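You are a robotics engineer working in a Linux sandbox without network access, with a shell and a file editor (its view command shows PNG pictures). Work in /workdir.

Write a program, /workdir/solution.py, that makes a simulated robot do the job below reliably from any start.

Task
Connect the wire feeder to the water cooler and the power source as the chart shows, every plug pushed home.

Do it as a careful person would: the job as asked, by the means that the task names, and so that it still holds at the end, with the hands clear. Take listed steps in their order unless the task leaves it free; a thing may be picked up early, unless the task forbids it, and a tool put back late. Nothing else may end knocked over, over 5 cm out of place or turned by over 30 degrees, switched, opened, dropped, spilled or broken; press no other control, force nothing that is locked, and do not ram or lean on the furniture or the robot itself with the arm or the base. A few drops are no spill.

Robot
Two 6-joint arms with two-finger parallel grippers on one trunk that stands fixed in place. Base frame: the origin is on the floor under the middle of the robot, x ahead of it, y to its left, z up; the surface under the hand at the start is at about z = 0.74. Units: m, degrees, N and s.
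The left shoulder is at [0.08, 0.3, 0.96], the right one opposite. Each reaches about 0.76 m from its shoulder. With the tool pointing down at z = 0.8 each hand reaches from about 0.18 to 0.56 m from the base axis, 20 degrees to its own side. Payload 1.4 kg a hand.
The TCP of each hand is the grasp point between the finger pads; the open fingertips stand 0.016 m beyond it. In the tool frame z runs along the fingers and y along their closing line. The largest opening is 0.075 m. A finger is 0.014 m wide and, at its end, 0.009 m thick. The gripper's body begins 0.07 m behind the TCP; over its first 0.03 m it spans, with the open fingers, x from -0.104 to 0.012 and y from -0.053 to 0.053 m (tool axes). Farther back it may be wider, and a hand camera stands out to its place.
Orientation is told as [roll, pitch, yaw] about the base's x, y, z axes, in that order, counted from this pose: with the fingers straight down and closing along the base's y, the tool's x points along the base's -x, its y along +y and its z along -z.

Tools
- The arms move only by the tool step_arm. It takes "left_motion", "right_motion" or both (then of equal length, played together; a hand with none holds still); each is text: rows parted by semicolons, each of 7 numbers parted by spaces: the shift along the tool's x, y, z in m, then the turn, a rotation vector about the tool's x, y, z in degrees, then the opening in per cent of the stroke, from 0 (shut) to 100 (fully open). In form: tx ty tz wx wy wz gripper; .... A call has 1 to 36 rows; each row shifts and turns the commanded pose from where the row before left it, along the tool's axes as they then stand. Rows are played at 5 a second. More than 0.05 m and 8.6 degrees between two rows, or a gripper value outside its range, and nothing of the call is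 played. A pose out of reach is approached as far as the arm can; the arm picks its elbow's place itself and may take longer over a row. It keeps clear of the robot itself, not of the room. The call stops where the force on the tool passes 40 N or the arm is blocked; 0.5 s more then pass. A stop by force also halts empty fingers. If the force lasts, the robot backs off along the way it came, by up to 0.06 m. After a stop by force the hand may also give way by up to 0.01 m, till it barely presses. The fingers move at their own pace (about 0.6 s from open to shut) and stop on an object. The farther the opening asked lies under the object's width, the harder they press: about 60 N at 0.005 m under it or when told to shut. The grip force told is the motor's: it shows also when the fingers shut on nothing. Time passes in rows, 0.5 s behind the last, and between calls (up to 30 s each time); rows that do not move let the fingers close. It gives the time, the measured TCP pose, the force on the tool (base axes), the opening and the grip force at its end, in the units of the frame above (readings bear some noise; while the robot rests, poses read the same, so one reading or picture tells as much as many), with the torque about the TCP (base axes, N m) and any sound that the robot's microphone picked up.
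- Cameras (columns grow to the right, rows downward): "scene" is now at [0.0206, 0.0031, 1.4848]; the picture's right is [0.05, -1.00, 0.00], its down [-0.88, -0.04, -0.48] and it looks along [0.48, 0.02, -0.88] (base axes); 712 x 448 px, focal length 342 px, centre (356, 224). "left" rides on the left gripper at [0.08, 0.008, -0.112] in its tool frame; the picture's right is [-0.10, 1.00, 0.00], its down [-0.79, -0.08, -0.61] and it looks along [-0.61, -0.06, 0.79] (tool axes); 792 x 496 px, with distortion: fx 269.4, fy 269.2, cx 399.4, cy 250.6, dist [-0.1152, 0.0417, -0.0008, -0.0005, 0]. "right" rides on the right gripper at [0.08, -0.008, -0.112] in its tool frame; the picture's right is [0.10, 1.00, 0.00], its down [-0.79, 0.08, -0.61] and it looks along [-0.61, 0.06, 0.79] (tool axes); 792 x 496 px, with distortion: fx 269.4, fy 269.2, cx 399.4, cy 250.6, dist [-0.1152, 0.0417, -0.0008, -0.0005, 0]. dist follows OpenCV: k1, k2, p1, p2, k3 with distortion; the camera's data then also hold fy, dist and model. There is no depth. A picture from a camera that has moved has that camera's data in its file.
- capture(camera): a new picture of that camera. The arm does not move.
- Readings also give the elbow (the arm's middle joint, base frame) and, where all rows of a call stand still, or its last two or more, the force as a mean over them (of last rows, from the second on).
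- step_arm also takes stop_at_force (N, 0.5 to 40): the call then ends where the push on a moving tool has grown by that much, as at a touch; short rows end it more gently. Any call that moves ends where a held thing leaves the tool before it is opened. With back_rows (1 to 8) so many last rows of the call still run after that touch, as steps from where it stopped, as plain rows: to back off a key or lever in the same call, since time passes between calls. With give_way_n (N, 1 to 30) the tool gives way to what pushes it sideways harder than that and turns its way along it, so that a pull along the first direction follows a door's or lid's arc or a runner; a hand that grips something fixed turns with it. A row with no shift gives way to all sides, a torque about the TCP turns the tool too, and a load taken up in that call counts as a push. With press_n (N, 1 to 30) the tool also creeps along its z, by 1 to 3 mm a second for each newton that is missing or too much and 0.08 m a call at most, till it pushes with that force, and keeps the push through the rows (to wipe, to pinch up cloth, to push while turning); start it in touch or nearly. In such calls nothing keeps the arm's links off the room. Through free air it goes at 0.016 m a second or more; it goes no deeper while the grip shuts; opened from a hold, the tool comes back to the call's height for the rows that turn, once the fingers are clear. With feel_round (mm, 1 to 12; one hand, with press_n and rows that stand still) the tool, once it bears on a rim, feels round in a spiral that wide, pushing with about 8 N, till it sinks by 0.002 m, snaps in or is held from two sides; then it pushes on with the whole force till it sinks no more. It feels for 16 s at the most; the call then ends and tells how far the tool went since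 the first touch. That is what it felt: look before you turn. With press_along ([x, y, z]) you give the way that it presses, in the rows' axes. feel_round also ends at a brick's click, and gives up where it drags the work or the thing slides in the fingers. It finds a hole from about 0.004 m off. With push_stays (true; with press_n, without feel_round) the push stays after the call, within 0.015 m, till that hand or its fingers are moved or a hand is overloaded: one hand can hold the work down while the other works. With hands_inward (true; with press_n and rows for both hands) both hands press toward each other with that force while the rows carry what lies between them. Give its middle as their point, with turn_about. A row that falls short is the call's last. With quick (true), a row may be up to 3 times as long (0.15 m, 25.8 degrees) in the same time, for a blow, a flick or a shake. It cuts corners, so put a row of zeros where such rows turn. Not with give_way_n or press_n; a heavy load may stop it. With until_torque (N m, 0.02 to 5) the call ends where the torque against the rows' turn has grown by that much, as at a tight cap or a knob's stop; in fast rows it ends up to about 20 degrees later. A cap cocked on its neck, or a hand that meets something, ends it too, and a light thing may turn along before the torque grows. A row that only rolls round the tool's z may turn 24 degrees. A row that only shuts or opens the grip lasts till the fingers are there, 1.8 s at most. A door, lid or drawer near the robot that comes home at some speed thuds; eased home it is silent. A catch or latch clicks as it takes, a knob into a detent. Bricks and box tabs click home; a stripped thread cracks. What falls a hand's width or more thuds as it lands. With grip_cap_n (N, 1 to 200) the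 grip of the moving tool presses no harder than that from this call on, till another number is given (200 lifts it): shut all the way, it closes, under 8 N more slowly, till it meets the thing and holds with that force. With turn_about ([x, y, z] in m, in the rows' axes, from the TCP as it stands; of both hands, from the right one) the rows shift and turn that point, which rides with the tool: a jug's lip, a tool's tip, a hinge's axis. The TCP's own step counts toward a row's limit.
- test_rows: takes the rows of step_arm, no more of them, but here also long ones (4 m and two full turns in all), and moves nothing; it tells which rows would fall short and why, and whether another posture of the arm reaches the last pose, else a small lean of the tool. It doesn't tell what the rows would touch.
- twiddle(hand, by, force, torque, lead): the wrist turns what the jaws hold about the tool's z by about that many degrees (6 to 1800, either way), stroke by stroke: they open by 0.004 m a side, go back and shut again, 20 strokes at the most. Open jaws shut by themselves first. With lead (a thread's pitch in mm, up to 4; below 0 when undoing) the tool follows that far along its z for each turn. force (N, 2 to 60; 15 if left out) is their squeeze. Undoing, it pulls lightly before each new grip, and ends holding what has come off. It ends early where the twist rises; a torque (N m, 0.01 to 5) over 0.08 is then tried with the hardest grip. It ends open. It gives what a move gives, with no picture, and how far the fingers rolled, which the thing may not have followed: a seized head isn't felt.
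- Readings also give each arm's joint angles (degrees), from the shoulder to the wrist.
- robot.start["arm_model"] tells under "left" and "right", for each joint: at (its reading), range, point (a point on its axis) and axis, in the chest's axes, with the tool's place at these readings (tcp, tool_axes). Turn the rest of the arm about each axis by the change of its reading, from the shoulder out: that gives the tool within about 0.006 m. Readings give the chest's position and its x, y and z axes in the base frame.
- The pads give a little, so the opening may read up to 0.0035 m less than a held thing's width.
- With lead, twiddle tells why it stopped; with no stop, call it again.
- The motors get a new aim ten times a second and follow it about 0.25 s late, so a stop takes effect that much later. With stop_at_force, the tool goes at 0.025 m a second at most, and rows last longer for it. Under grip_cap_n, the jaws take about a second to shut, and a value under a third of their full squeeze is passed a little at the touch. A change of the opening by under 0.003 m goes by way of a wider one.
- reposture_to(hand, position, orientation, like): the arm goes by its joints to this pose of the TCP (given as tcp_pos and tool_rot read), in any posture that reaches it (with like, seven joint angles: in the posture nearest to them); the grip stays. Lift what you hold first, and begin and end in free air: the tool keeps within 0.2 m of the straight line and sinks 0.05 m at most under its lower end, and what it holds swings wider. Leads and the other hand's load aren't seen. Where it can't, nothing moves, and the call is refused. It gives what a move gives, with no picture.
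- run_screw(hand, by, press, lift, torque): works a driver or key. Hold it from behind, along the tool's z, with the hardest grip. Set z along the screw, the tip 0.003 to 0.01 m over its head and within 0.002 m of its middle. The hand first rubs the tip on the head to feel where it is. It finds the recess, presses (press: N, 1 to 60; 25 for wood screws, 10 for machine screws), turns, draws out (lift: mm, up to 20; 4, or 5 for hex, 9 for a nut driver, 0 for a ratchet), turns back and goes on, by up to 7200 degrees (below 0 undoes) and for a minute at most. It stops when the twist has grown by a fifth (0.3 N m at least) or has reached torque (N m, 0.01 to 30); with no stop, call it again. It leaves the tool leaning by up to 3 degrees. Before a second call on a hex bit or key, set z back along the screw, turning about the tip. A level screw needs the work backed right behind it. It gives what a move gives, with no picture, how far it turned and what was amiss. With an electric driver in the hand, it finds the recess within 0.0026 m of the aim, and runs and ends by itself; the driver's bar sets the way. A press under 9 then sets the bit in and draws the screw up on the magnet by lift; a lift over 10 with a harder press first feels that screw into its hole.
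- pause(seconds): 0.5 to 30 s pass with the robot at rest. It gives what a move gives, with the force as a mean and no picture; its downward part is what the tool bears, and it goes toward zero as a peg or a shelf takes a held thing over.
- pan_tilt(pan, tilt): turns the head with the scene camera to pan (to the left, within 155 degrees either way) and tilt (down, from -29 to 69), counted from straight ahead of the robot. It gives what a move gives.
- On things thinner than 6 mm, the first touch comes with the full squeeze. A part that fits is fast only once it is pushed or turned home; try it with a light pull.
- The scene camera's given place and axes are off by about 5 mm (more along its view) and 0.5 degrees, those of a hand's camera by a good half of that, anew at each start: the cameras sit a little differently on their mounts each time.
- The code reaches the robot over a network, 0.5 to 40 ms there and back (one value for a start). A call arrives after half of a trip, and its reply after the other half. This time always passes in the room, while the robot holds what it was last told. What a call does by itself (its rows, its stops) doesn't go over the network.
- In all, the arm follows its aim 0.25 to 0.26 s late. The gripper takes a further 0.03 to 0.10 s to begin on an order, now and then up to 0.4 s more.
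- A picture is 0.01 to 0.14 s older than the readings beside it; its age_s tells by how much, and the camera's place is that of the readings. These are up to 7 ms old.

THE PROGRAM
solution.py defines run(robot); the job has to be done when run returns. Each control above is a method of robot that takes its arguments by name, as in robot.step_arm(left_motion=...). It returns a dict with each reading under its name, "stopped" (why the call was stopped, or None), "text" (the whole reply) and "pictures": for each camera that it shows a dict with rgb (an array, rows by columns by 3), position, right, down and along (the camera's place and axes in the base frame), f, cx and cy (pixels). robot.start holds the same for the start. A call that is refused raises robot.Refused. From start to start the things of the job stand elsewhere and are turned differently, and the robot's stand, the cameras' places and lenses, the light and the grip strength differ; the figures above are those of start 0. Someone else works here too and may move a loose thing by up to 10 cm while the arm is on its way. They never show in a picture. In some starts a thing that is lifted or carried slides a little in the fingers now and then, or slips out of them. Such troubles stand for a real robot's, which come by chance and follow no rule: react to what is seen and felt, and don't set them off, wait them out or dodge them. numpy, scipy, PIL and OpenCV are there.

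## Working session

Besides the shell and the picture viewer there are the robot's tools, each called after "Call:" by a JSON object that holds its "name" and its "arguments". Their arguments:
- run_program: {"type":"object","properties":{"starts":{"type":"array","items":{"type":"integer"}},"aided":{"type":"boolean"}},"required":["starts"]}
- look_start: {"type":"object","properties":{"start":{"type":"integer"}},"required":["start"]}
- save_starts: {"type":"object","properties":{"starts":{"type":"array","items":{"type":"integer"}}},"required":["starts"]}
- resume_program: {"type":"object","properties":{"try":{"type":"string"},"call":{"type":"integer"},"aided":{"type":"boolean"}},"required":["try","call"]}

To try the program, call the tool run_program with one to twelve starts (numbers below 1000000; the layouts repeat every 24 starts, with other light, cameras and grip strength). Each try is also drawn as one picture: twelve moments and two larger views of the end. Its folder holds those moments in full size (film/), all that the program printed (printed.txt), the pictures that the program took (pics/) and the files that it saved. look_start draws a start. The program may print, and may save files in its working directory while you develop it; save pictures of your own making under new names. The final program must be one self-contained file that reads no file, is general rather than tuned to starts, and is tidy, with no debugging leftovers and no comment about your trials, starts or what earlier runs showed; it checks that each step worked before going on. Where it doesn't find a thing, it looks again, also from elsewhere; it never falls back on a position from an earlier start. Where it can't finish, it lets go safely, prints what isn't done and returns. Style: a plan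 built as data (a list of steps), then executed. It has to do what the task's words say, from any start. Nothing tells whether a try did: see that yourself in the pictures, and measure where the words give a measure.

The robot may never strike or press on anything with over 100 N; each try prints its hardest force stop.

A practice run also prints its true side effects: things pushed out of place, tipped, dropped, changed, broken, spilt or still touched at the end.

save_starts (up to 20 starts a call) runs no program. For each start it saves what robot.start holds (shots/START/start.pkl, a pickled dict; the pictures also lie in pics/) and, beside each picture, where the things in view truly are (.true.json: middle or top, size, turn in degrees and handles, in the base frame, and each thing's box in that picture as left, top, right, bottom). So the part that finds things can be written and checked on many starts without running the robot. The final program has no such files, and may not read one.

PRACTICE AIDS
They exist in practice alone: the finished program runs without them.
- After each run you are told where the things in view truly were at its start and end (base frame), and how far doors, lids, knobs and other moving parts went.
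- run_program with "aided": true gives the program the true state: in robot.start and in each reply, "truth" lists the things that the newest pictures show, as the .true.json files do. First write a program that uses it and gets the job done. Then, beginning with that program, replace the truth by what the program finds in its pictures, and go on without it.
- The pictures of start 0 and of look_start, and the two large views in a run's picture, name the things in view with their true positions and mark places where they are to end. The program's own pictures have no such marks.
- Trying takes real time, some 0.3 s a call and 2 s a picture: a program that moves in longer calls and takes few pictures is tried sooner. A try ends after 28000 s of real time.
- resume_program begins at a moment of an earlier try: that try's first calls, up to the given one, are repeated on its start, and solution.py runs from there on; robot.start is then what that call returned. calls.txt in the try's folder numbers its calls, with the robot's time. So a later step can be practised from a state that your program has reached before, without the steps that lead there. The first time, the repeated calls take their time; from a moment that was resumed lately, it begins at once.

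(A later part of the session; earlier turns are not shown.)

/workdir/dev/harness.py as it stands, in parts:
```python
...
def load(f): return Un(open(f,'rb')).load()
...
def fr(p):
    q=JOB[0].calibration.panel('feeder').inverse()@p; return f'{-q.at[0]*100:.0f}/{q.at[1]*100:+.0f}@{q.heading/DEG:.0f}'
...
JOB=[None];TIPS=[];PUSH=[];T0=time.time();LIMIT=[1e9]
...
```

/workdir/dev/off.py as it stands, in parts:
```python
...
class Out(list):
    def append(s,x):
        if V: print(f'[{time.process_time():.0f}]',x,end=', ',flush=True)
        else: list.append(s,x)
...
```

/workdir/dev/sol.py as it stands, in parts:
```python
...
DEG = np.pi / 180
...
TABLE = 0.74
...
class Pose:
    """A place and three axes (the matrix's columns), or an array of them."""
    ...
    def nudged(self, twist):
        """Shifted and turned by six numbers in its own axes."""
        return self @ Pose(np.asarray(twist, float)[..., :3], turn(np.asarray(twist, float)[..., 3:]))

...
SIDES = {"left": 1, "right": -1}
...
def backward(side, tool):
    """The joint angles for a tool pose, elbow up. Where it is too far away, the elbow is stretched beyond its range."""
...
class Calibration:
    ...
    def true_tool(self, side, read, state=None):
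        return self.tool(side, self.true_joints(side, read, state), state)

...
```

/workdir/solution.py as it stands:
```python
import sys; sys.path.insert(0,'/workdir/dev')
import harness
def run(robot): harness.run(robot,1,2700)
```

View /workdir/dev/g1.png

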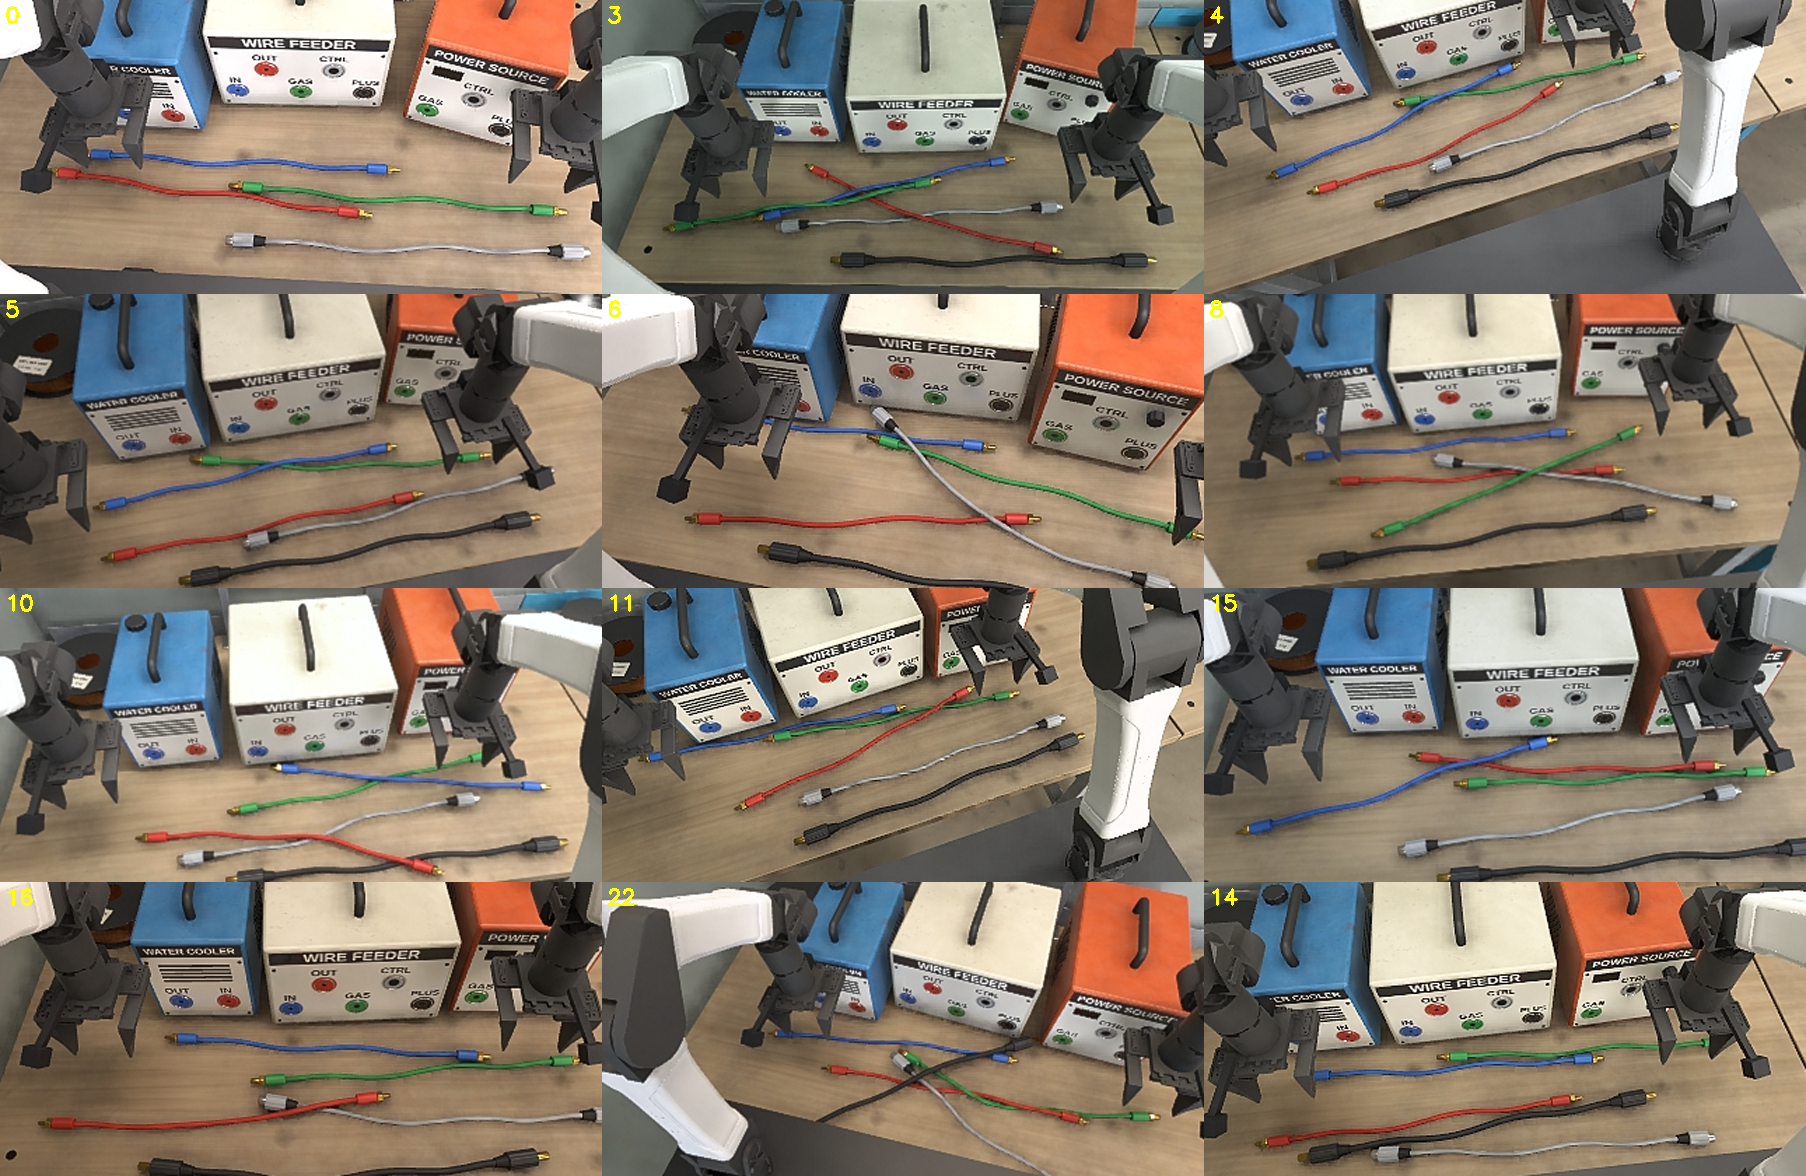

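View /workdir/dev/g.png

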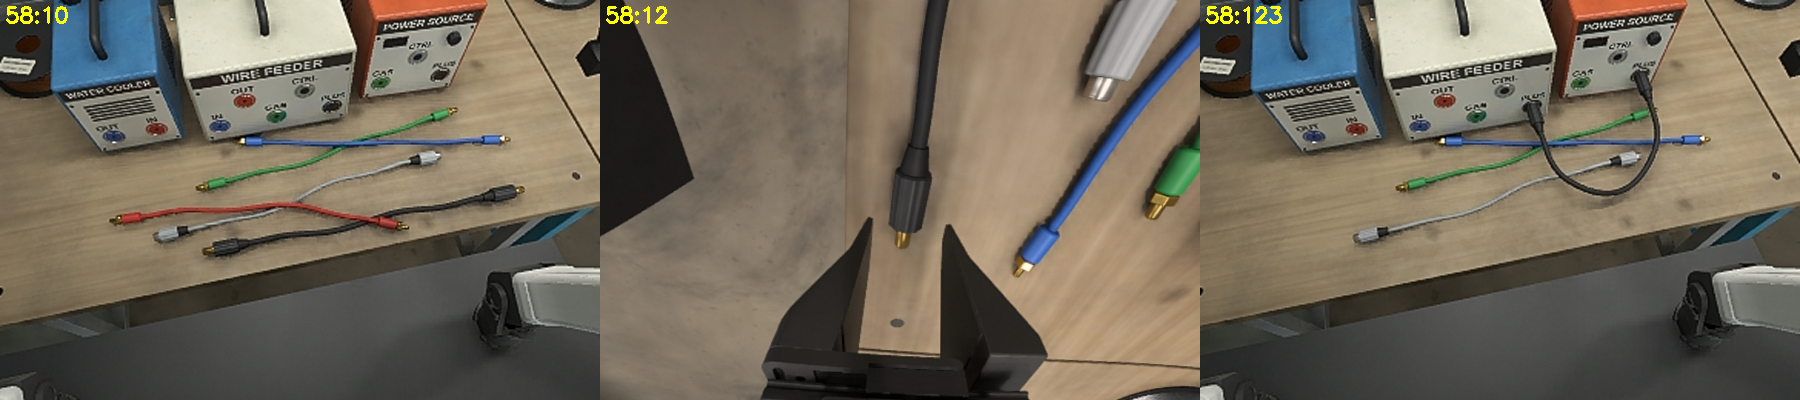

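```bash
cd /workdir/dev; cat path.py; cat fv.py; grep -n "def \|^class " ../src/p4_leads.py ../src/p2_view.py ../src/p3_calib.py
```

```text
"""path.py run from to : the held spine along commanded rows (feeder frame)"""
import sys,glob,pickle; sys.path.insert(0,'/workdir/dev')
import harness as H; from sol import *
run,lo,hi=sys.argv[1],int(sys.argv[2]),int(sys.argv[3]); d='/workdir/runs/'+run
L=pickle.load(open(d+'/log.pkl','rb')); snaps=sorted(glob.glob(d+'/snap_*'))
f=[s for s in snaps if int(s.split('snap_')[1][:3])<lo][-1]; job,_=H.load(f); H.JOB[0]=job; print(f.split('/')[-1],list(job.holds))
def pose(r,s): return Pose(np.array(r[s+'_tcp_pos'],float),Rotation.from_euler('xyz',r[s+'_tool_rot'],degrees=True).as_matrix()@np.diag([-1.,1,-1]))
last=None
for n,name,kw,r in L:
    if lo<=n<=hi and name=='step_arm':
        for s in SIDES:
            if s+'_motion' in kw:
                p=pose(last,s); out=[]
                for row in kw[s+'_motion'].split(';'):
                    v=np.array(row.split(),float); p=p.nudged(np.r_[v[:3],v[3:6]*DEG]); t=job.calibration.true_tool(s,p)
                    out.append(H.ts(s,t)[2:] if s in job.holds else H.fr(t)+f' h{(t.at[2]-TABLE)*100:.0f}')
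                print(n,s,' | '.join(out[::int(sys.argv[4]) if len(sys.argv)>4 else 1]))
    if 'left_tcp_pos' in r: last=r
"""fv.py run calls...: hanging fits drawn on their pictures"""
import sys; sys.path.insert(0,'/workdir/dev')
import glob,json,pickle,sol
from sol import *
from PIL import Image
def pics(run):
    d='/workdir/runs/'+run; log=pickle.load(open(d+'/log.pkl','rb')); caps=[l for l in log if l[1]=='capture']
    fs=[f for f in sorted(glob.glob(d+'/pics/*.png')) if '/000_' not in f]
    return {l[0]:(f,l) for l,f in zip(caps,fs)}
def view(f,cam):
    j=json.load(open(f[:-3]+'json')); j['rgb']=np.array(Image.open(f).convert('RGB')); return View(cam,j)
def draw(im,v,lead,plug,col):
    aside=unit(np.cross(plug.ahead,v.pose.at-plug.at))
    for a,b,r0,r1,_ in lead.parts:
        p=np.array([plug.at-MM*s*plug.ahead+MM*r*aside for s,r in ((a,r0),(b,r1),(b,-r1),(a,-r0))]); cv2.polylines(im,[np.rint(v.project(p)[0]).astype(np.int32)],True,col,1)
if __name__=='__main__':
    P=pics(sys.argv[1]); T=[]
    for n in map(int,sys.argv[2:]):
        colour,guess,plug,pose,cam,mount,tool=pickle.load(open(f'/workdir/runs/{sys.argv[1]}/fit_{n:03d}.pkl','rb'))[:7]
        v=view(P[n][0],cam); v.pose=pose; im=v.rgb[...,::-1].astype(np.uint8).copy()
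        draw(im,v,LEADS[colour],guess,(0,255,255)); draw(im,v,LEADS[colour],plug,(255,0,255)); im=im[:,150:650].copy()
        cv2.putText(im,str(n),(5,22),0,0.7,(0,255,255),2); T.append(im)
    while len(T)%3: T.append(0*T[0])
    cv2.imwrite('/workdir/dev/g.png',np.vstack([np.hstack(T[i:i+3]) for i in range(0,len(T),3)]))
../src/p4_leads.py:7:def parts_met(lead, plugs, origin, rays):
../src/p4_leads.py:25:def fit_plug(sight, lead, pose_at, spread, firmness):
../src/p4_leads.py:33:def fit_hanging(sights, lead, guess, doubt):
../src/p4_leads.py:39:    def poses(x):
../src/p4_leads.py:43:    def resemblance(x):
../src/p4_leads.py:46:    def match(x):
../src/p4_leads.py:59:def find_hanging(sight, lead, guess, doubt):
../src/p4_leads.py:65:def held_plug(view, lead, plug):
../src/p4_leads.py:72:    def shades(image, behind, radius):
../src/p4_leads.py:91:def plug_probes(lead):
../src/p4_leads.py:109:class Sighting:
../src/p4_leads.py:119:    def credit(self):
../src/p4_leads.py:124:class Sight:
../src/p4_leads.py:127:    def __init__(self, view, evidence=None):
../src/p4_leads.py:131:    def shows(self, look, points):
../src/p4_leads.py:136:    def spill(self, look, points):
../src/p4_leads.py:140:    def blends_in(self, lead, plug):
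../src/p4_leads.py:145:    def resembles(self, lead, plugs):
../src/p4_leads.py:151:    def matcher(self, lead, guess, slack):
../src/p4_leads.py:167:class Bench(Sight):
../src/p4_leads.py:170:    def __init__(self, view, calibration, seated=()):
../src/p4_leads.py:181:    def spots(self, look, height, radius, count):
../src/p4_leads.py:194:    def plugs(self, lead):
../src/p4_leads.py:199:        def pose_at(x):
../src/p4_leads.py:202:        def score(x):
../src/p4_leads.py:220:    def trace(self, lead, start, length):
../src/p4_leads.py:243:    def sighting(self, lead, plug, match):
../src/p4_leads.py:253:    def ends(self, lead):
../src/p4_leads.py:260:    def lost_ends(self, lead):
../src/p4_leads.py:279:    def plug_near(self, lead, plug):
../src/p4_leads.py:285:    def cable_near(self, lead, pose):
../src/p4_leads.py:289:        def pose_at(x):
../src/p4_leads.py:292:        def score(x):
../src/p4_leads.py:301:    def clutter(self, lead, poses, places):
../src/p2_view.py:13:def sample(image, uv):
../src/p2_view.py:21:def ramp(value, low, high):
../src/p2_view.py:25:def smooth(image, reach):
../src/p2_view.py:30:def fill_hull(mask, uv, value=1):
../src/p2_view.py:35:class View:
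../src/p2_view.py:38:    def __init__(self, camera, picture):
../src/p2_view.py:51:    def pixels(self, local):
../src/p2_view.py:61:    def project(self, points):
../src/p2_view.py:64:    def rays_at(self, uv):
../src/p2_view.py:69:    def rays(self, step):
../src/p2_view.py:73:    def enlarged(self, small):
../src/p2_view.py:76:    def mark_hand(self, mount, opening):
../src/p2_view.py:82:    def mark_balls(self, centres, radii):
../src/p2_view.py:88:    def mark_trunk(self):
../src/p2_view.py:92:    def classify(self):
../src/p2_view.py:127:    def evidence(self, hidden, doubt):
../src/p2_view.py:131:    def evidence_aloft(self):
../src/p2_view.py:143:def climb(score, starts, spread, rounds=7, keep=12, brood=25):
../src/p2_view.py:154:def outline(corners, step):
../src/p2_view.py:164:def edge_normals(view, edges):
../src/p2_view.py:171:def fit_edges(view, edges_at, information, x, spans, hidden=None):
../src/p2_view.py:188:        def misfit(at):
../src/p3_calib.py:4:def panel_edges(design):
../src/p3_calib.py:6:    def circle(u, v, radius, count):
../src/p3_calib.py:10:    def line(*corners):
../src/p3_calib.py:24:def panel_probes(design, from_above):
../src/p3_calib.py:43:def machine_match(view, name, evidence, panels):
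../src/p3_calib.py:52:class Calibration:
../src/p3_calib.py:68:    def __init__(self, first_tools, mounts):
../src/p3_calib.py:75:    def panel(self, name, state=None):
../src/p3_calib.py:80:    def front(self):
../src/p3_calib.py:86:    def socket(self, name, colour):
../src/p3_calib.py:90:    def stand(self, side, state=None):
../src/p3_calib.py:96:    def true_joints(self, side, read, state=None):
../src/p3_calib.py:99:    def read_joints(self, side, q):
../src/p3_calib.py:102:    def tool(self, side, q, state=None):
../src/p3_calib.py:105:    def joints(self, side, tool):
../src/p3_calib.py:108:    def true_tool(self, side, read, state=None):
../src/p3_calib.py:111:    def read_tool(self, side, tool):
../src/p3_calib.py:114:    def balls(self, side, q, opening):
../src/p3_calib.py:118:    def camera(self, view, state=None):
../src/p3_calib.py:124:    def fit_mount(self, view, opening):
../src/p3_calib.py:130:        def edges_at(x):
../src/p3_calib.py:141:    def find_machines(self, view):
../src/p3_calib.py:147:            def panel_at(x):
../src/p3_calib.py:150:            def score(x):
../src/p3_calib.py:153:            def fitted(place):
../src/p3_calib.py:173:    def places_beside_feeder(self, name, way):
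../src/p3_calib.py:179:    def update(self, view, hidden, wide=False):
../src/p3_calib.py:193:        def camera_at(x):
../src/p3_calib.py:196:        def edges_at(x):
../src/p3_calib.py:211:    def rough_fit(self, view, camera_at, prior):
../src/p3_calib.py:219:        def score(x):
../src/p3_calib.py:227:    def boxes(self, seated):
```

```bash
cd /workdir; cat src/p4*.py
```

```text
# ------------------------------------------------------------------------------ plugs and cables

SPINE_STEP = 0.012
PLUG_MATCH = 0.25


def parts_met(lead, plugs, origin, rays):
    """For each plug pose (at its tip, x ahead) and each ray, the part that it meets first, or -1."""
    start = apply(np.swapaxes(plugs.axes, -1, -2), origin - plugs.at).astype(np.float32)
    ox, oy, oz = start.T[..., None]
    dx, dy, dz = np.moveaxis((np.swapaxes(plugs.axes, -1, -2) @ rays.T).astype(np.float32), 1, 0)
    square = dy * dy + dz * dz
    closest = -(oy * dy + oz * dz) / square
    miss = (oy * dz - oz * dy) ** 2 / square
    nearest, met = np.full(dx.shape, np.inf, np.float32), np.full(dx.shape, -1)
    for index, (front, back, first, last, _) in enumerate(lead.parts):
        half = np.sqrt(np.maximum((((first + last) / 2 * MM) ** 2 - miss) / square, 0))
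        a, b = (-front * MM - ox) / dx, (-back * MM - ox) / dx
        enter = np.maximum(closest - half, np.minimum(a, b))
        hit = (enter < np.minimum(closest + half, np.maximum(a, b))) & (enter < nearest)
        nearest, met = np.where(hit, enter, nearest), np.where(hit, index, met)
    return met


def fit_plug(sight, lead, pose_at, spread, firmness):
    """Fits a plug's shape, posed by pose_at(x), to a picture. Returns its pose and a match from -1 to 1."""
    match = sight.matcher(lead, pose_at(np.zeros((1, len(spread))))[0], 2 * spread[1] + 0.002)
    best, _ = climb(lambda x: match(pose_at(x)) - firmness * np.square(x / spread).sum(1), np.zeros(len(spread)), spread,
                    rounds=8, keep=5, brood=14)
    return pose_at(best[None])[0], float(match(pose_at(best[None]))[0])


def fit_hanging(sights, lead, guess, doubt):
    """Fits a plug in the air, whose place is known but for so much doubt, to pictures. Returns its pose, its cable's and a match."""
    middle = level(lead.length / 2, 0, 0, 0)
    cable = replace(lead, parts=((0, 120, *lead.parts[-1][2:]),), radius=lead.cable_radius)
    spread = np.array([0.004, 0.003, 0.004, 3 * DEG, 3 * DEG, 2 * DEG, 2 * DEG])

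    def poses(x):
        plugs = (guess @ middle.inverse()).nudged(np.insert(x[:, :5], 3, 0, axis=1)) @ middle
        return plugs, (plugs @ level(-lead.length, 0, 0, 0)).nudged(np.column_stack([0 * x[:, :4], x[:, 5:]]))

    def resemblance(x):
        return sum(sight.resembles(lead, poses(x)[0]) for sight in sights) - np.square(x[:, :3] / doubt) @ [3, 1, 1]

    def match(x):
        return np.mean([matcher(pose) for pair in matchers for matcher, pose in zip(pair, poses(x))], 0)

    across = np.arange(-doubt, doubt, max(0.004, doubt / 20))
    best, _ = climb(resemblance, grid(across[::2] * 0.6, across, across, *[[0]] * 4), spread * (np.arange(7) < 5), rounds=5)
    for share in (1, 0.4):
        plugs, cables = poses(best[None])
        matchers = [(sight.matcher(lead, plugs[0], 0.008 * share), sight.matcher(cable, cables[0], 0.014 * share)) for sight in sights]
        best, _ = climb(lambda x: match(x) - 0.002 * np.square(x / spread)[:, 3:].sum(1), best, share * spread, rounds=7, keep=5, brood=18)
    plugs, cables = poses(best[None])
    return plugs[0], cables[0], float(match(best[None])[0])


def find_hanging(sight, lead, guess, doubt):
    """A hanging plug as one picture shows it, and how credible that is."""
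    plug, _, match = fit_hanging([sight], lead, guess, doubt)
    return plug, match - sight.blends_in(lead, plug)


def held_plug(view, lead, plug):
    """A held plug's pose, slid along its z and tipped as its top shows from behind against a blank panel.

    The front rim is the first edge that is met on the way down, and the rear is where it gets dark.
    """
    rises, around = np.arange(0.02, -0.016, -0.0002), np.linspace(-26, 26, 9) * DEG

    def shades(image, behind, radius):
        arc = np.column_stack([np.full(9, -behind), radius * np.sin(around), radius * np.cos(around)])
        pixels = view.project(plug.points(arc + rises[:, None, None] * UP))[0]
        return np.log(sample(cv2.GaussianBlur(image, (0, 0), 0.7), pixels) + 25).mean(2), pixels[:, 4, 1]

    without_print = cv2.morphologyEx(view.rgb, cv2.MORPH_CLOSE, cv2.getStructuringElement(cv2.MORPH_ELLIPSE, (7, 7)))
    shade, rows = shades(without_print, lead.body[0], lead.radius)
    slope = shade[6:] - shade[:-6]
    change = np.abs(slope[14:] - median_filter(slope, (17, 1), mode="nearest")[:-14]).mean(1)
    enough = np.maximum(0.033 + 40 * (rises[22:] - 0.006).clip(0), 0.4 * maximum_filter1d(change, 9, origin=-4)[:-2])
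    rim = np.argmax(change[:-2] > enough) + 22
    rear_shade, rear_rows = shades(view.rgb, lead.body[1], lead.rear)
    below = np.flatnonzero(rear_rows < rows[rim])[:75]
    dark = rear_shade[below].mean(1)
    rear = rises[below[np.argmax(dark < 0.7 * dark.min() + 0.3 * shade[rim - 14].mean())]]
    tipping = max((rises[rim] - rear) / np.diff(lead.body)[0], -3 * DEG)
    return plug.nudged([0, 0, rear + tipping * lead.body[1], 0, -tipping, 0])


def plug_probes(lead):
    """(behind the tip, to the side, toward the camera, weight) of test points on and round a plug, by look."""
    probes = {part[4]: [] for part in lead.parts}
    for front, back, first, last, look in lead.parts:
        radius, body = (first + last) / 2 * MM, first * MM > 0.9 * lead.radius and look == lead.look
        for behind in np.linspace(front + 3, back - 3, 4 if body else 2) * MM:
            probes[look].append((behind, 0, radius, 1 if body else 1.5))
            for way in (-1, 1):
                if body:
                    probes[look].append((behind, way * 0.65 * radius, 0.75 * radius, 1))
                    probes[look].append((behind, way * (radius + 0.004), 0, -0.5))
                elif look == lead.look or front == 0:
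                    probes[lead.look].append((behind, way * (radius + 0.005), 0, -0.5))
    probes[lead.look].append((-0.006, 0, 0, -1))
    return {look: np.array(points) for look, points in probes.items()}


@dataclass
class Sighting:
    """One end of a lead: poses along it from the plug's tip backward, and which of them were seen."""
    plug: Pose
    match: float
    spine: Pose
    behind: np.ndarray
    shown: np.ndarray
    bench: "Bench" = field(repr=False)

    @property
    def credit(self):
        """The match, less something where no cable shows right behind the plug."""
        return self.match - 0.3 * (1 - self.shown[self.behind > 0.085][:8].mean())


class Sight:
    """What one picture shows where it is not hidden."""

    def __init__(self, view, evidence=None):
        self.view = view
        self.evidence = evidence or view.evidence_aloft()

    def shows(self, look, points):
        """From -1 to 1: whether these points have that look; 0 where they cannot be seen."""
        uv, inside = self.view.project(points)
        return 2 * sample(self.evidence[look], uv) * inside

    def spill(self, look, points):
        """From 0 to 1: whether that look, or one like it, goes on at these points beside a lead."""
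        return sample(self.view.looks["neutral" if look in ("dark", "light") else look], self.view.project(points)[0])

    def blends_in(self, lead, plug):
        """From 0 to 1: whether what lies to the left and right of a plug looks just like it."""
        flanks = grid(-lead.length * np.array([0.1, 0.4, 0.7, 1]), np.array([-1, 1]) * (lead.radius + 0.01), [0])
        return self.spill(lead.look, plug.points(flanks)).mean()

    def resembles(self, lead, plugs):
        """A quick and rough measure of how much there seems to be a plug at these poses."""
        aside = unit(np.cross(plugs.ahead, self.view.pose.at - plugs.at))
        frames = Pose(plugs.at, np.stack([-plugs.ahead, aside, np.cross(aside, plugs.ahead)], -1))
        return sum(self.shows(look, frames.points(at[:, :3])) @ at[:, 3] for look, at in plug_probes(lead).items())

    def matcher(self, lead, guess, slack):
        """A function that tells from -1 to 1 how well plugs at poses near the guess match the picture."""
        view, room = self.view, lead.radius + slack
        near = np.zeros(view.robot.shape, np.uint8)
        fill_hull(near, view.project(guess.points(grid((-lead.parts[-1][1] * MM - 0.004, 0.008), (-room, room), (-room, room))))[0])
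        rows, columns = np.nonzero(near)
        if len(rows) < 20:
            return lambda plugs: np.zeros(len(plugs.at))
        pick = RANDOM.integers(len(rows), size=2500)
        uv = np.column_stack([columns[pick], rows[pick]]) + RANDOM.uniform(-0.5, 0.5, (len(pick), 2))
        rays = view.rays_at(uv)
        gains = np.array([sample(self.evidence[part[4]], uv) for part in lead.parts] + [np.zeros(len(uv))])
        area = max(1, (parts_met(lead, guess[None], view.pose.at, rays) >= 0).sum())
        return lambda plugs: 2 * gains[parts_met(lead, plugs, view.pose.at, rays), np.arange(len(uv))].sum(1) / area


class Bench(Sight):
    """What one picture shows of the bench top."""

    def __init__(self, view, calibration, seated=()):
        rays = view.rays(2)
        reach = (TABLE + 0.015 - view.pose.at[2]) / np.minimum(rays[..., 2], -1e-3)
        cooler = calibration.panel("cooler")
        zones = Box(cooler, (-0.40, -0.98, -0.1), (-0.02, WALL, 0.1)), Box(cooler, (-0.1, -0.76, -0.1), (0.16, WALL, 0.1))
        hidden = np.all([zone.distance(view.pose.at + rays * reach[..., None]) > 0 for zone in zones], 0)
        for box in calibration.boxes(seated):
            hidden |= box.hit_by(view.pose.at, rays) < reach
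        super().__init__(view, view.evidence(view.robot | view.enlarged(hidden), 0.5))
        self.found = {}

    def spots(self, look, height, radius, count):
        """Places on the bench, the thickest patches of that look first."""
        rows, columns = np.nonzero(self.evidence[look] > 0.1)
        if len(rows) == 0:
            return np.zeros((0, 3))
        pick = RANDOM.permutation(len(rows))[:20000]
        rays = self.view.rays_at(np.column_stack([columns[pick], rows[pick]]))
        points = self.view.pose.at + rays * ((height - self.view.pose.at[2]) / np.minimum(rays[:, 2:], -1e-3))
        points = points[np.unique(np.rint(points / 0.005), axis=0, return_index=True)[1]]
        ring = spin(2, np.arange(8) * np.pi / 4)[..., 0]
        inner, outer = (self.shows(look, points[:, None] + k * radius * ring).mean(1) for k in (0.7, 3))
        return points[np.argsort(0.6 * outer - inner)[:count]]

    def plugs(self, lead):
        """The plugs of this lead that lie in view, as (pose, match), the best first."""
        height = TABLE + lead.radius
        middle = np.array([-lead.body.mean(), 0, 0])

        def pose_at(x):
            return level(x[:, 0], x[:, 1], height, x[:, 2]) @ Pose(-middle, np.eye(3))

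        def score(x):
            return self.resembles(lead, pose_at(x))

        spots = self.spots(lead.look, height, lead.radius, 300)
        starts = np.array([(x, y, heading) for x, y, _ in spots for heading in np.arange(20) * np.pi / 10])
        marks = score(starts) if len(starts) else np.zeros(0)
        found = []
        while len(found) < 3 and (marks > 0).any():
            close = np.linalg.norm(starts[:, :2] - starts[np.argmax(marks), :2], axis=1) < 0.03
            x, _ = climb(score, starts[close], [0.003, 0.003, 6 * DEG], rounds=5)
            marks[close | (np.linalg.norm(starts[:, :2] - x[:2], axis=1) < 0.03)] = -1
            plug, match = fit_plug(self, lead, lambda d: pose_at(x + d), np.array([0.002, 0.002, 3 * DEG]), 0.001)
            found.append((plug, match - self.blends_in(lead, plug)))
        found.sort(key=lambda plug: -plug[1])
        middles = [plug.points([middle])[0] for plug, _ in found]
        return [found[i] for i in range(len(found))
                if all(np.linalg.norm(middles[i] - better) > 0.035 for better in middles[:i])]

    def trace(self, lead, start, length):
        """Follows a cable along the x of the start pose. Returns poses along it and how well each shows."""
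        height, side = TABLE + lead.cable_radius, lead.cable_radius + 0.007
        paths = np.array([[[start.at[0], start.at[1], start.heading, 0, 0]]])
        marks = np.zeros(1)
        bends = np.arange(-4, 5) * 5 * DEG
        for _ in range(round(length / SPINE_STEP)):
            parent, bend = np.repeat(np.arange(len(paths)), len(bends)), np.tile(bends, len(paths))
            x, y, heading, last_bend, _ = paths[parent, -1].T
            heading = heading + bend
            step = level(x + SPINE_STEP * np.cos(heading), y + SPINE_STEP * np.sin(heading), height, heading)
            shown = self.shows(lead.look, step.points([(-0.006, 0, 0), (0, 0.002, 0), (0, -0.002, 0)])).mean(1)
            spill = self.spill(lead.look, step.points([(0, side, 0), (0, -side, 0)])).max(1)
            shown = np.where(shown > 0, shown * (1 - 0.9 * spill), np.maximum(shown, -0.5))
            marks = marks[parent] + shown - 2 * bend ** 2 - 2 * (bend - last_bend) ** 2
            paths = np.concatenate([paths[parent], np.column_stack([step.at[:, :2], heading, bend, shown])[:, None]], 1)
            order = np.argsort(-marks)
            cells = np.rint(paths[order, -1, :3] / [0.003, 0.003, 8 * DEG])
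            keep = order[np.sort(np.unique(cells, axis=0, return_index=True)[1])[:120]]
            paths, marks = paths[keep], marks[keep]
        x, y, heading, _, shown = paths[0, 1:].T
        return level(x, y, height, heading), shown

    def sighting(self, lead, plug, match):
        """A plug in view with the cable behind it."""
        rear = plug @ level(-lead.length, 0, 0, np.pi)
        cable, shown = self.trace(lead, rear, CABLE_LENGTH)
        on_plug = np.arange(lead.pin + 0.014, lead.length - 0.004, 0.008)
        spine = level(*np.vstack([plug.at - on_plug[:, None] * plug.ahead, cable.at]).T,
                      np.r_[np.full(len(on_plug), plug.heading), cable.heading + np.pi])
        behind = np.r_[on_plug, lead.length + SPINE_STEP * np.arange(1, len(shown) + 1)]
        return Sighting(plug, match, spine, behind, np.r_[np.ones(len(on_plug)), shown] > 0.3, self)

    def ends(self, lead):
        """The sightings of this lead's plugs, the most credible first."""
        if lead.look not in self.found:
            ends = [self.sighting(lead, plug, match) for plug, match in self.plugs(lead) if match > PLUG_MATCH]
            self.found[lead.look] = sorted((end for end in ends if end.credit > PLUG_MATCH - 0.1), key=lambda end: -end.credit)
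        return list(self.found[lead.look])

    def lost_ends(self, lead):
        """Where a cable in view passes out of sight, each taken as an end with its plug just beyond."""
        spots = self.spots(lead.look, TABLE + lead.cable_radius, lead.cable_radius, 300)
        if len(spots) < 10:
            return []
        index, heading = grid(np.arange(len(spots)), np.arange(18) * np.pi / 18).T
        seeds = level(*spots[index.astype(int)].T, heading)
        shown = self.shows(lead.look, seeds.points(grid(np.arange(-0.03, 0.031, 0.006), (-0.011, 0, 0.011), [0])))
        seed = seeds[np.argmax(shown.reshape(len(index), -1, 3).mean(1) @ [-0.5, 1, -0.5])]
        ends = []
        for way in (0, np.pi):
            cable, shown = self.trace(lead, seed @ level(0, 0, 0, way), CABLE_LENGTH)
            last = np.argmax(np.cumsum(shown - 0.15))
            end = self.sighting(lead, cable[last] @ level(lead.length + 0.01, 0, 0, 0), 0.0)
            end.shown &= end.behind > lead.length
            if end.shown.sum() > 6:
                ends.append(end)
        return ends

    def plug_near(self, lead, plug):
        """The plug that lies about where it is expected, and its match."""
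        middle = level(lead.length / 2, 0, 0, 0)
        return fit_plug(self, lead, lambda x: plug @ middle.inverse() @ level(x[:, 0], x[:, 1], 0, x[:, 2]) @ middle,
                        np.array([0.006, 0.006, 4 * DEG]), 0.01)

    def cable_near(self, lead, pose):
        """The stretch of cable that lies nearest to where it is expected, and how well it shows."""
        along = np.linspace(-0.025, 0.025, 9)

        def pose_at(x):
            return pose @ level(0, x[:, 0], 0, x[:, 1])

        def score(x):
            stretch = pose_at(x)
            on = self.shows(lead.look, stretch.points(grid(along, np.array([-0.7, 0, 0.7]) * lead.cable_radius, [0])))
            beside = self.spill(lead.look, stretch.points(grid(along, np.array([-2, 2]) * lead.cable_radius, [0])))
            return on.mean(1) - beside.mean(1) - 4 * np.abs(x[:, 0])

        x, shown = climb(score, grid(np.arange(-0.03, 0.031, 0.002), np.arange(-24, 25, 8) * DEG), [0.001, 3 * DEG], 4)
        return pose_at(x[None])[0], shown

    def clutter(self, lead, poses, places):
        """From 0 to 1: how much of other leads lies at these places (ahead, aside) about the poses."""
        points = poses.points(np.concatenate([places, np.zeros_like(places[..., :1])], -1))
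        points[..., 2] = TABLE + 0.006
        looks = {other.look for other in LEADS.values()} - {lead.look}
        return np.minimum(3 * np.max([self.shows(look, points) for look in looks], 0).clip(0).mean(-1), 1)
```

```bash
cd /workdir/dev; cat > path2.py <<'E'
"""path2.py run from to [step]: TCP along commanded rows (feeder frame) and joints"""
import sys,glob,pickle; sys.path.insert(0,'/workdir/dev')
import harness as H; from sol import *
run,lo,hi=sys.argv[1],int(sys.argv[2]),int(sys.argv[3]); d='/workdir/runs/'+run
L=pickle.load(open(d+'/log.pkl','rb')); snaps=sorted(glob.glob(d+'/snap_*'))
f=[s for s in snaps if int(s.split('snap_')[1][:3])<lo][-1]; job,_=H.load(f); H.JOB[0]=job
def pose(r,s): return Pose(np.array(r[s+'_tcp_pos'],float),Rotation.from_euler('xyz',r[s+'_tool_rot'],degrees=True).as_matrix()@np.diag([-1.,1,-1]))
last=None; k=int(sys.argv[4]) if len(sys.argv)>4 else 1
for n,name,kw,r in L:
    if lo<=n<=hi and name=='step_arm':
        for s in SIDES:
            if s+'_motion' in kw:
                p=pose(last,s); out=[]
                for row in kw[s+'_motion'].split(';'):
                    v=np.array(row.split(),float); p=p.nudged(np.r_[v[:3],v[3:6]*DEG]); t=job.calibration.true_tool(s,p)
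                    out.append(H.fr(t).split('@')[0]+f' h{(t.at[2]-TABLE)*100:.0f}'+(' '+str(np.round(backward(s,p)/DEG).astype(int)) if '-j' in sys.argv else ''))
                print(n,s,' | '.join(out[::k]))
    if 'left_tcp_pos' in r: last=r
E
python3 path2.py 034_start58 16 18 2; for r in 034_start54:16 034_start55:16 034_start56:16 034_start57:16 034_start59:16; do python3 path2.py ${r%:*} ${r#*:} 18 3; done; grep -n "lies_on" -r ../old/src14/*.py ../old/src10/*.py; grep -n -A14 "def lies_on" ../old/src14/p4*.py
```

```text
16 right 23/-38 h4 | 23/-38 h8
17 right 23/-37 h9 | 23/-35 h12 | 22/-33 h15 | 22/-32 h17 | 21/-30 h20 | 21/-28 h23 | 20/-26 h26 | 20/-24 h28 | 20/-23 h31 | 19/-21 h34 | 19/-19 h36 | 18/-17 h39 | 18/-16 h42 | 17/-14 h44 | 17/-12 h47 | 17/-10 h50 | 16/-9 h52 | 16/-7 h55
18 right 15/-6 h57 | 14/-4 h60 | 14/-2 h63 | 13/-0 h65 | 13/+1 h68 | 13/+2 h69
16 left 28/+19 h4
17 left 28/+18 h10 | 28/+16 h14 | 28/+14 h18 | 28/+11 h22 | 28/+9 h27 | 28/+7 h31 | 27/+5 h35 | 27/+3 h40 | 27/+1 h44 | 27/-1 h48 | 27/-4 h52 | 27/-6 h57
18 left 26/-7 h60 | 26/-10 h64 | 26/-12 h68
16 right 24/-34 h4
17 right 24/-32 h9 | 24/-31 h14 | 24/-29 h18 | 24/-27 h22 | 24/-26 h27 | 24/-24 h31 | 23/-22 h35 | 23/-20 h39 | 23/-19 h44 | 23/-17 h48 | 23/-15 h52 | 23/-13 h57
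18 right 22/-12 h60 | 22/-10 h64 | 22/-8 h68
16 left 24/+27 h4
17 left 24/+26 h10 | 24/+24 h14 | 23/+22 h19 | 23/+20 h24 | 22/+18 h29 | 22/+15 h33 | 21/+13 h38 | 21/+11 h43 | 20/+9 h47 | 20/+7 h52 | 19/+5 h57 | 19/+3 h62
18 left 18/+1 h65 | 18/-1 h70
16 left 23/+17 h4
17 left 23/+17 h10 | 22/+15 h14 | 20/+13 h18 | 19/+12 h22 | 18/+10 h26 | 16/+8 h30 | 15/+7 h34 | 13/+5 h38 | 12/+3 h42 | 11/+1 h46 | 9/-0 h50 | 8/-2 h54
18 left 7/-4 h57 | 5/-6 h61 | 4/-8 h65
16 left 25/+18 h4
17 left 25/+18 h10 | 24/+17 h14 | 23/+16 h18 | 22/+15 h22 | 21/+14 h26 | 20/+14 h30 | 19/+13 h34 | 18/+12 h38 | 16/+11 h42 | 15/+10 h46 | 14/+9 h50 | 13/+8 h54
18 left 12/+7 h57 | 10/+6 h61 | 9/+5 h65
../old/src10/p4_leads.py:195:    def lies_on(self, upper, upper_course, lower, lower_course):
../old/src10/p7_job.py:539:                      and bench.lies_on(LEADS[name], courses[name], LEADS[colour], courses[colour])]
```

```bash
cd /workdir; sed -n 190,212p old/src10/p4_leads.py; sed -n 528,560p old/src10/p7_job.py; grep -n -A5 "def course" old/src10/*.py
```

```text
    def ends(self, lead):
        """The sightings of this lead's plugs, the most credible first."""
        ends = [self.sighting(lead, plug, match) for plug, match in self.plugs(lead) if match > PLUG_MATCH]
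        return sorted((end for end in ends if end.credit > PLUG_MATCH - 0.1), key=lambda end: -end.credit)

    def lies_on(self, upper, upper_course, lower, lower_course):
        """Whether one lead lies across another."""
        crossing = upper_course[distances(upper_course[:, :2], lower_course[:, :2]).min(1) < 0.004]
        return len(crossing) > 0 and (self.shows(upper.look, crossing) - self.shows(lower.look, crossing)).mean() > 0

    def lost_ends(self, lead):
        """Where a cable in view passes out of sight, each taken as an end with its plug just beyond."""
        spots = self.spots(lead.look, TABLE + lead.cable_radius, lead.cable_radius, 300)
        if len(spots) < 10:
            return []
        index, heading = grid(np.arange(len(spots)), np.arange(18) * np.pi / 18).T
        seeds = level(*spots[index.astype(int)].T, heading)
        shown = self.shows(lead.look, seeds.points(grid(np.arange(-0.03, 0.031, 0.006), (-0.011, 0, 0.011), [0])))
        seed = seeds[np.argmax(shown.reshape(len(index), -1, 3).mean(1) @ [-0.5, 1, -0.5])]
        ends = []
        for way in (0, np.pi):
            cable, shown = self.trace(lead, seed @ level(0, 0, 0, way), CABLE_LENGTH)
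            last = np.argmax(np.cumsum(shown - 0.15))
        self.look("scene")
        for side in SIDES:
            self.attempt(self.look_close, side)

    def uncover(self, colour):
        """Moves aside the leads that lie across this one, which would otherwise be carried along with it."""
        self.tried = []
        for _ in range(0 if self.anchor(colour) else SHIFTS):
            bench = self.bench("scene")
            courses = self.courses(bench)
            riders = [name for name in courses if name != colour and colour in courses
                      and bench.lies_on(LEADS[name], courses[name], LEADS[colour], courses[colour])]
            if not riders:
                break
            self.attempt(self.take_aside, riders[0], [bench.ends(LEADS[riders[0]])[:2]], courses, colour)
            self.lay_all_down()

    def lay_out(self, colour):
        """Draws a lead to the left, out from under those on the right, so that it can later be drawn off over them."""
        self.tried, self.drawing = [], False
        for _ in range(0 if self.anchor(colour) else 3):
            if not self.holds:
                self.attempt(self.take_end, colour, "cooler", ["left"])
        self.lay_all_down()

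    def connect(self, colour):
        """Brings this lead's plugs into their sockets, unless they sit there."""
        self.tried, self.drawn_to, self.laid = [], [], None
        for _ in range(MOVES):
            if any((colour, machine) not in self.seated for machine, _ in CHART[colour]):
                self.attempt(self.next_move, colour)
        self.lay_all_down()

old/src10/p4_leads.py:83:    def course(self):
old/src10/p4_leads.py-84-        """Points close together from the plug's tip to where the cable no longer shows."""
old/src10/p4_leads.py-85-        corners = np.vstack([self.plug.at, self.spine.at[:np.argmax(np.cumsum(self.shown - 0.4)) + 1]])
old/src10/p4_leads.py-86-        return outline(corners, 0.003)[:, 0]
old/src10/p4_leads.py-87-
old/src10/p4_leads.py-88-
--
old/src10/p7_job.py:462:    def courses(self, bench):
old/src10/p7_job.py-463-        """By colour, points along each lead that lies loose in view."""
old/src10/p7_job.py-464-        ends = {colour: bench.ends(lead)[:2] for colour, lead in LEADS.items() if not self.anchor(colour)}
old/src10/p7_job.py-465-        return {colour: np.vstack([end.course for end in ends[colour]]) for colour in ends if ends[colour]}
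old/src10/p7_job.py-466-
old/src10/p7_job.py-467-    def take_aside(self, colour, choices, courses, covered=None):
```

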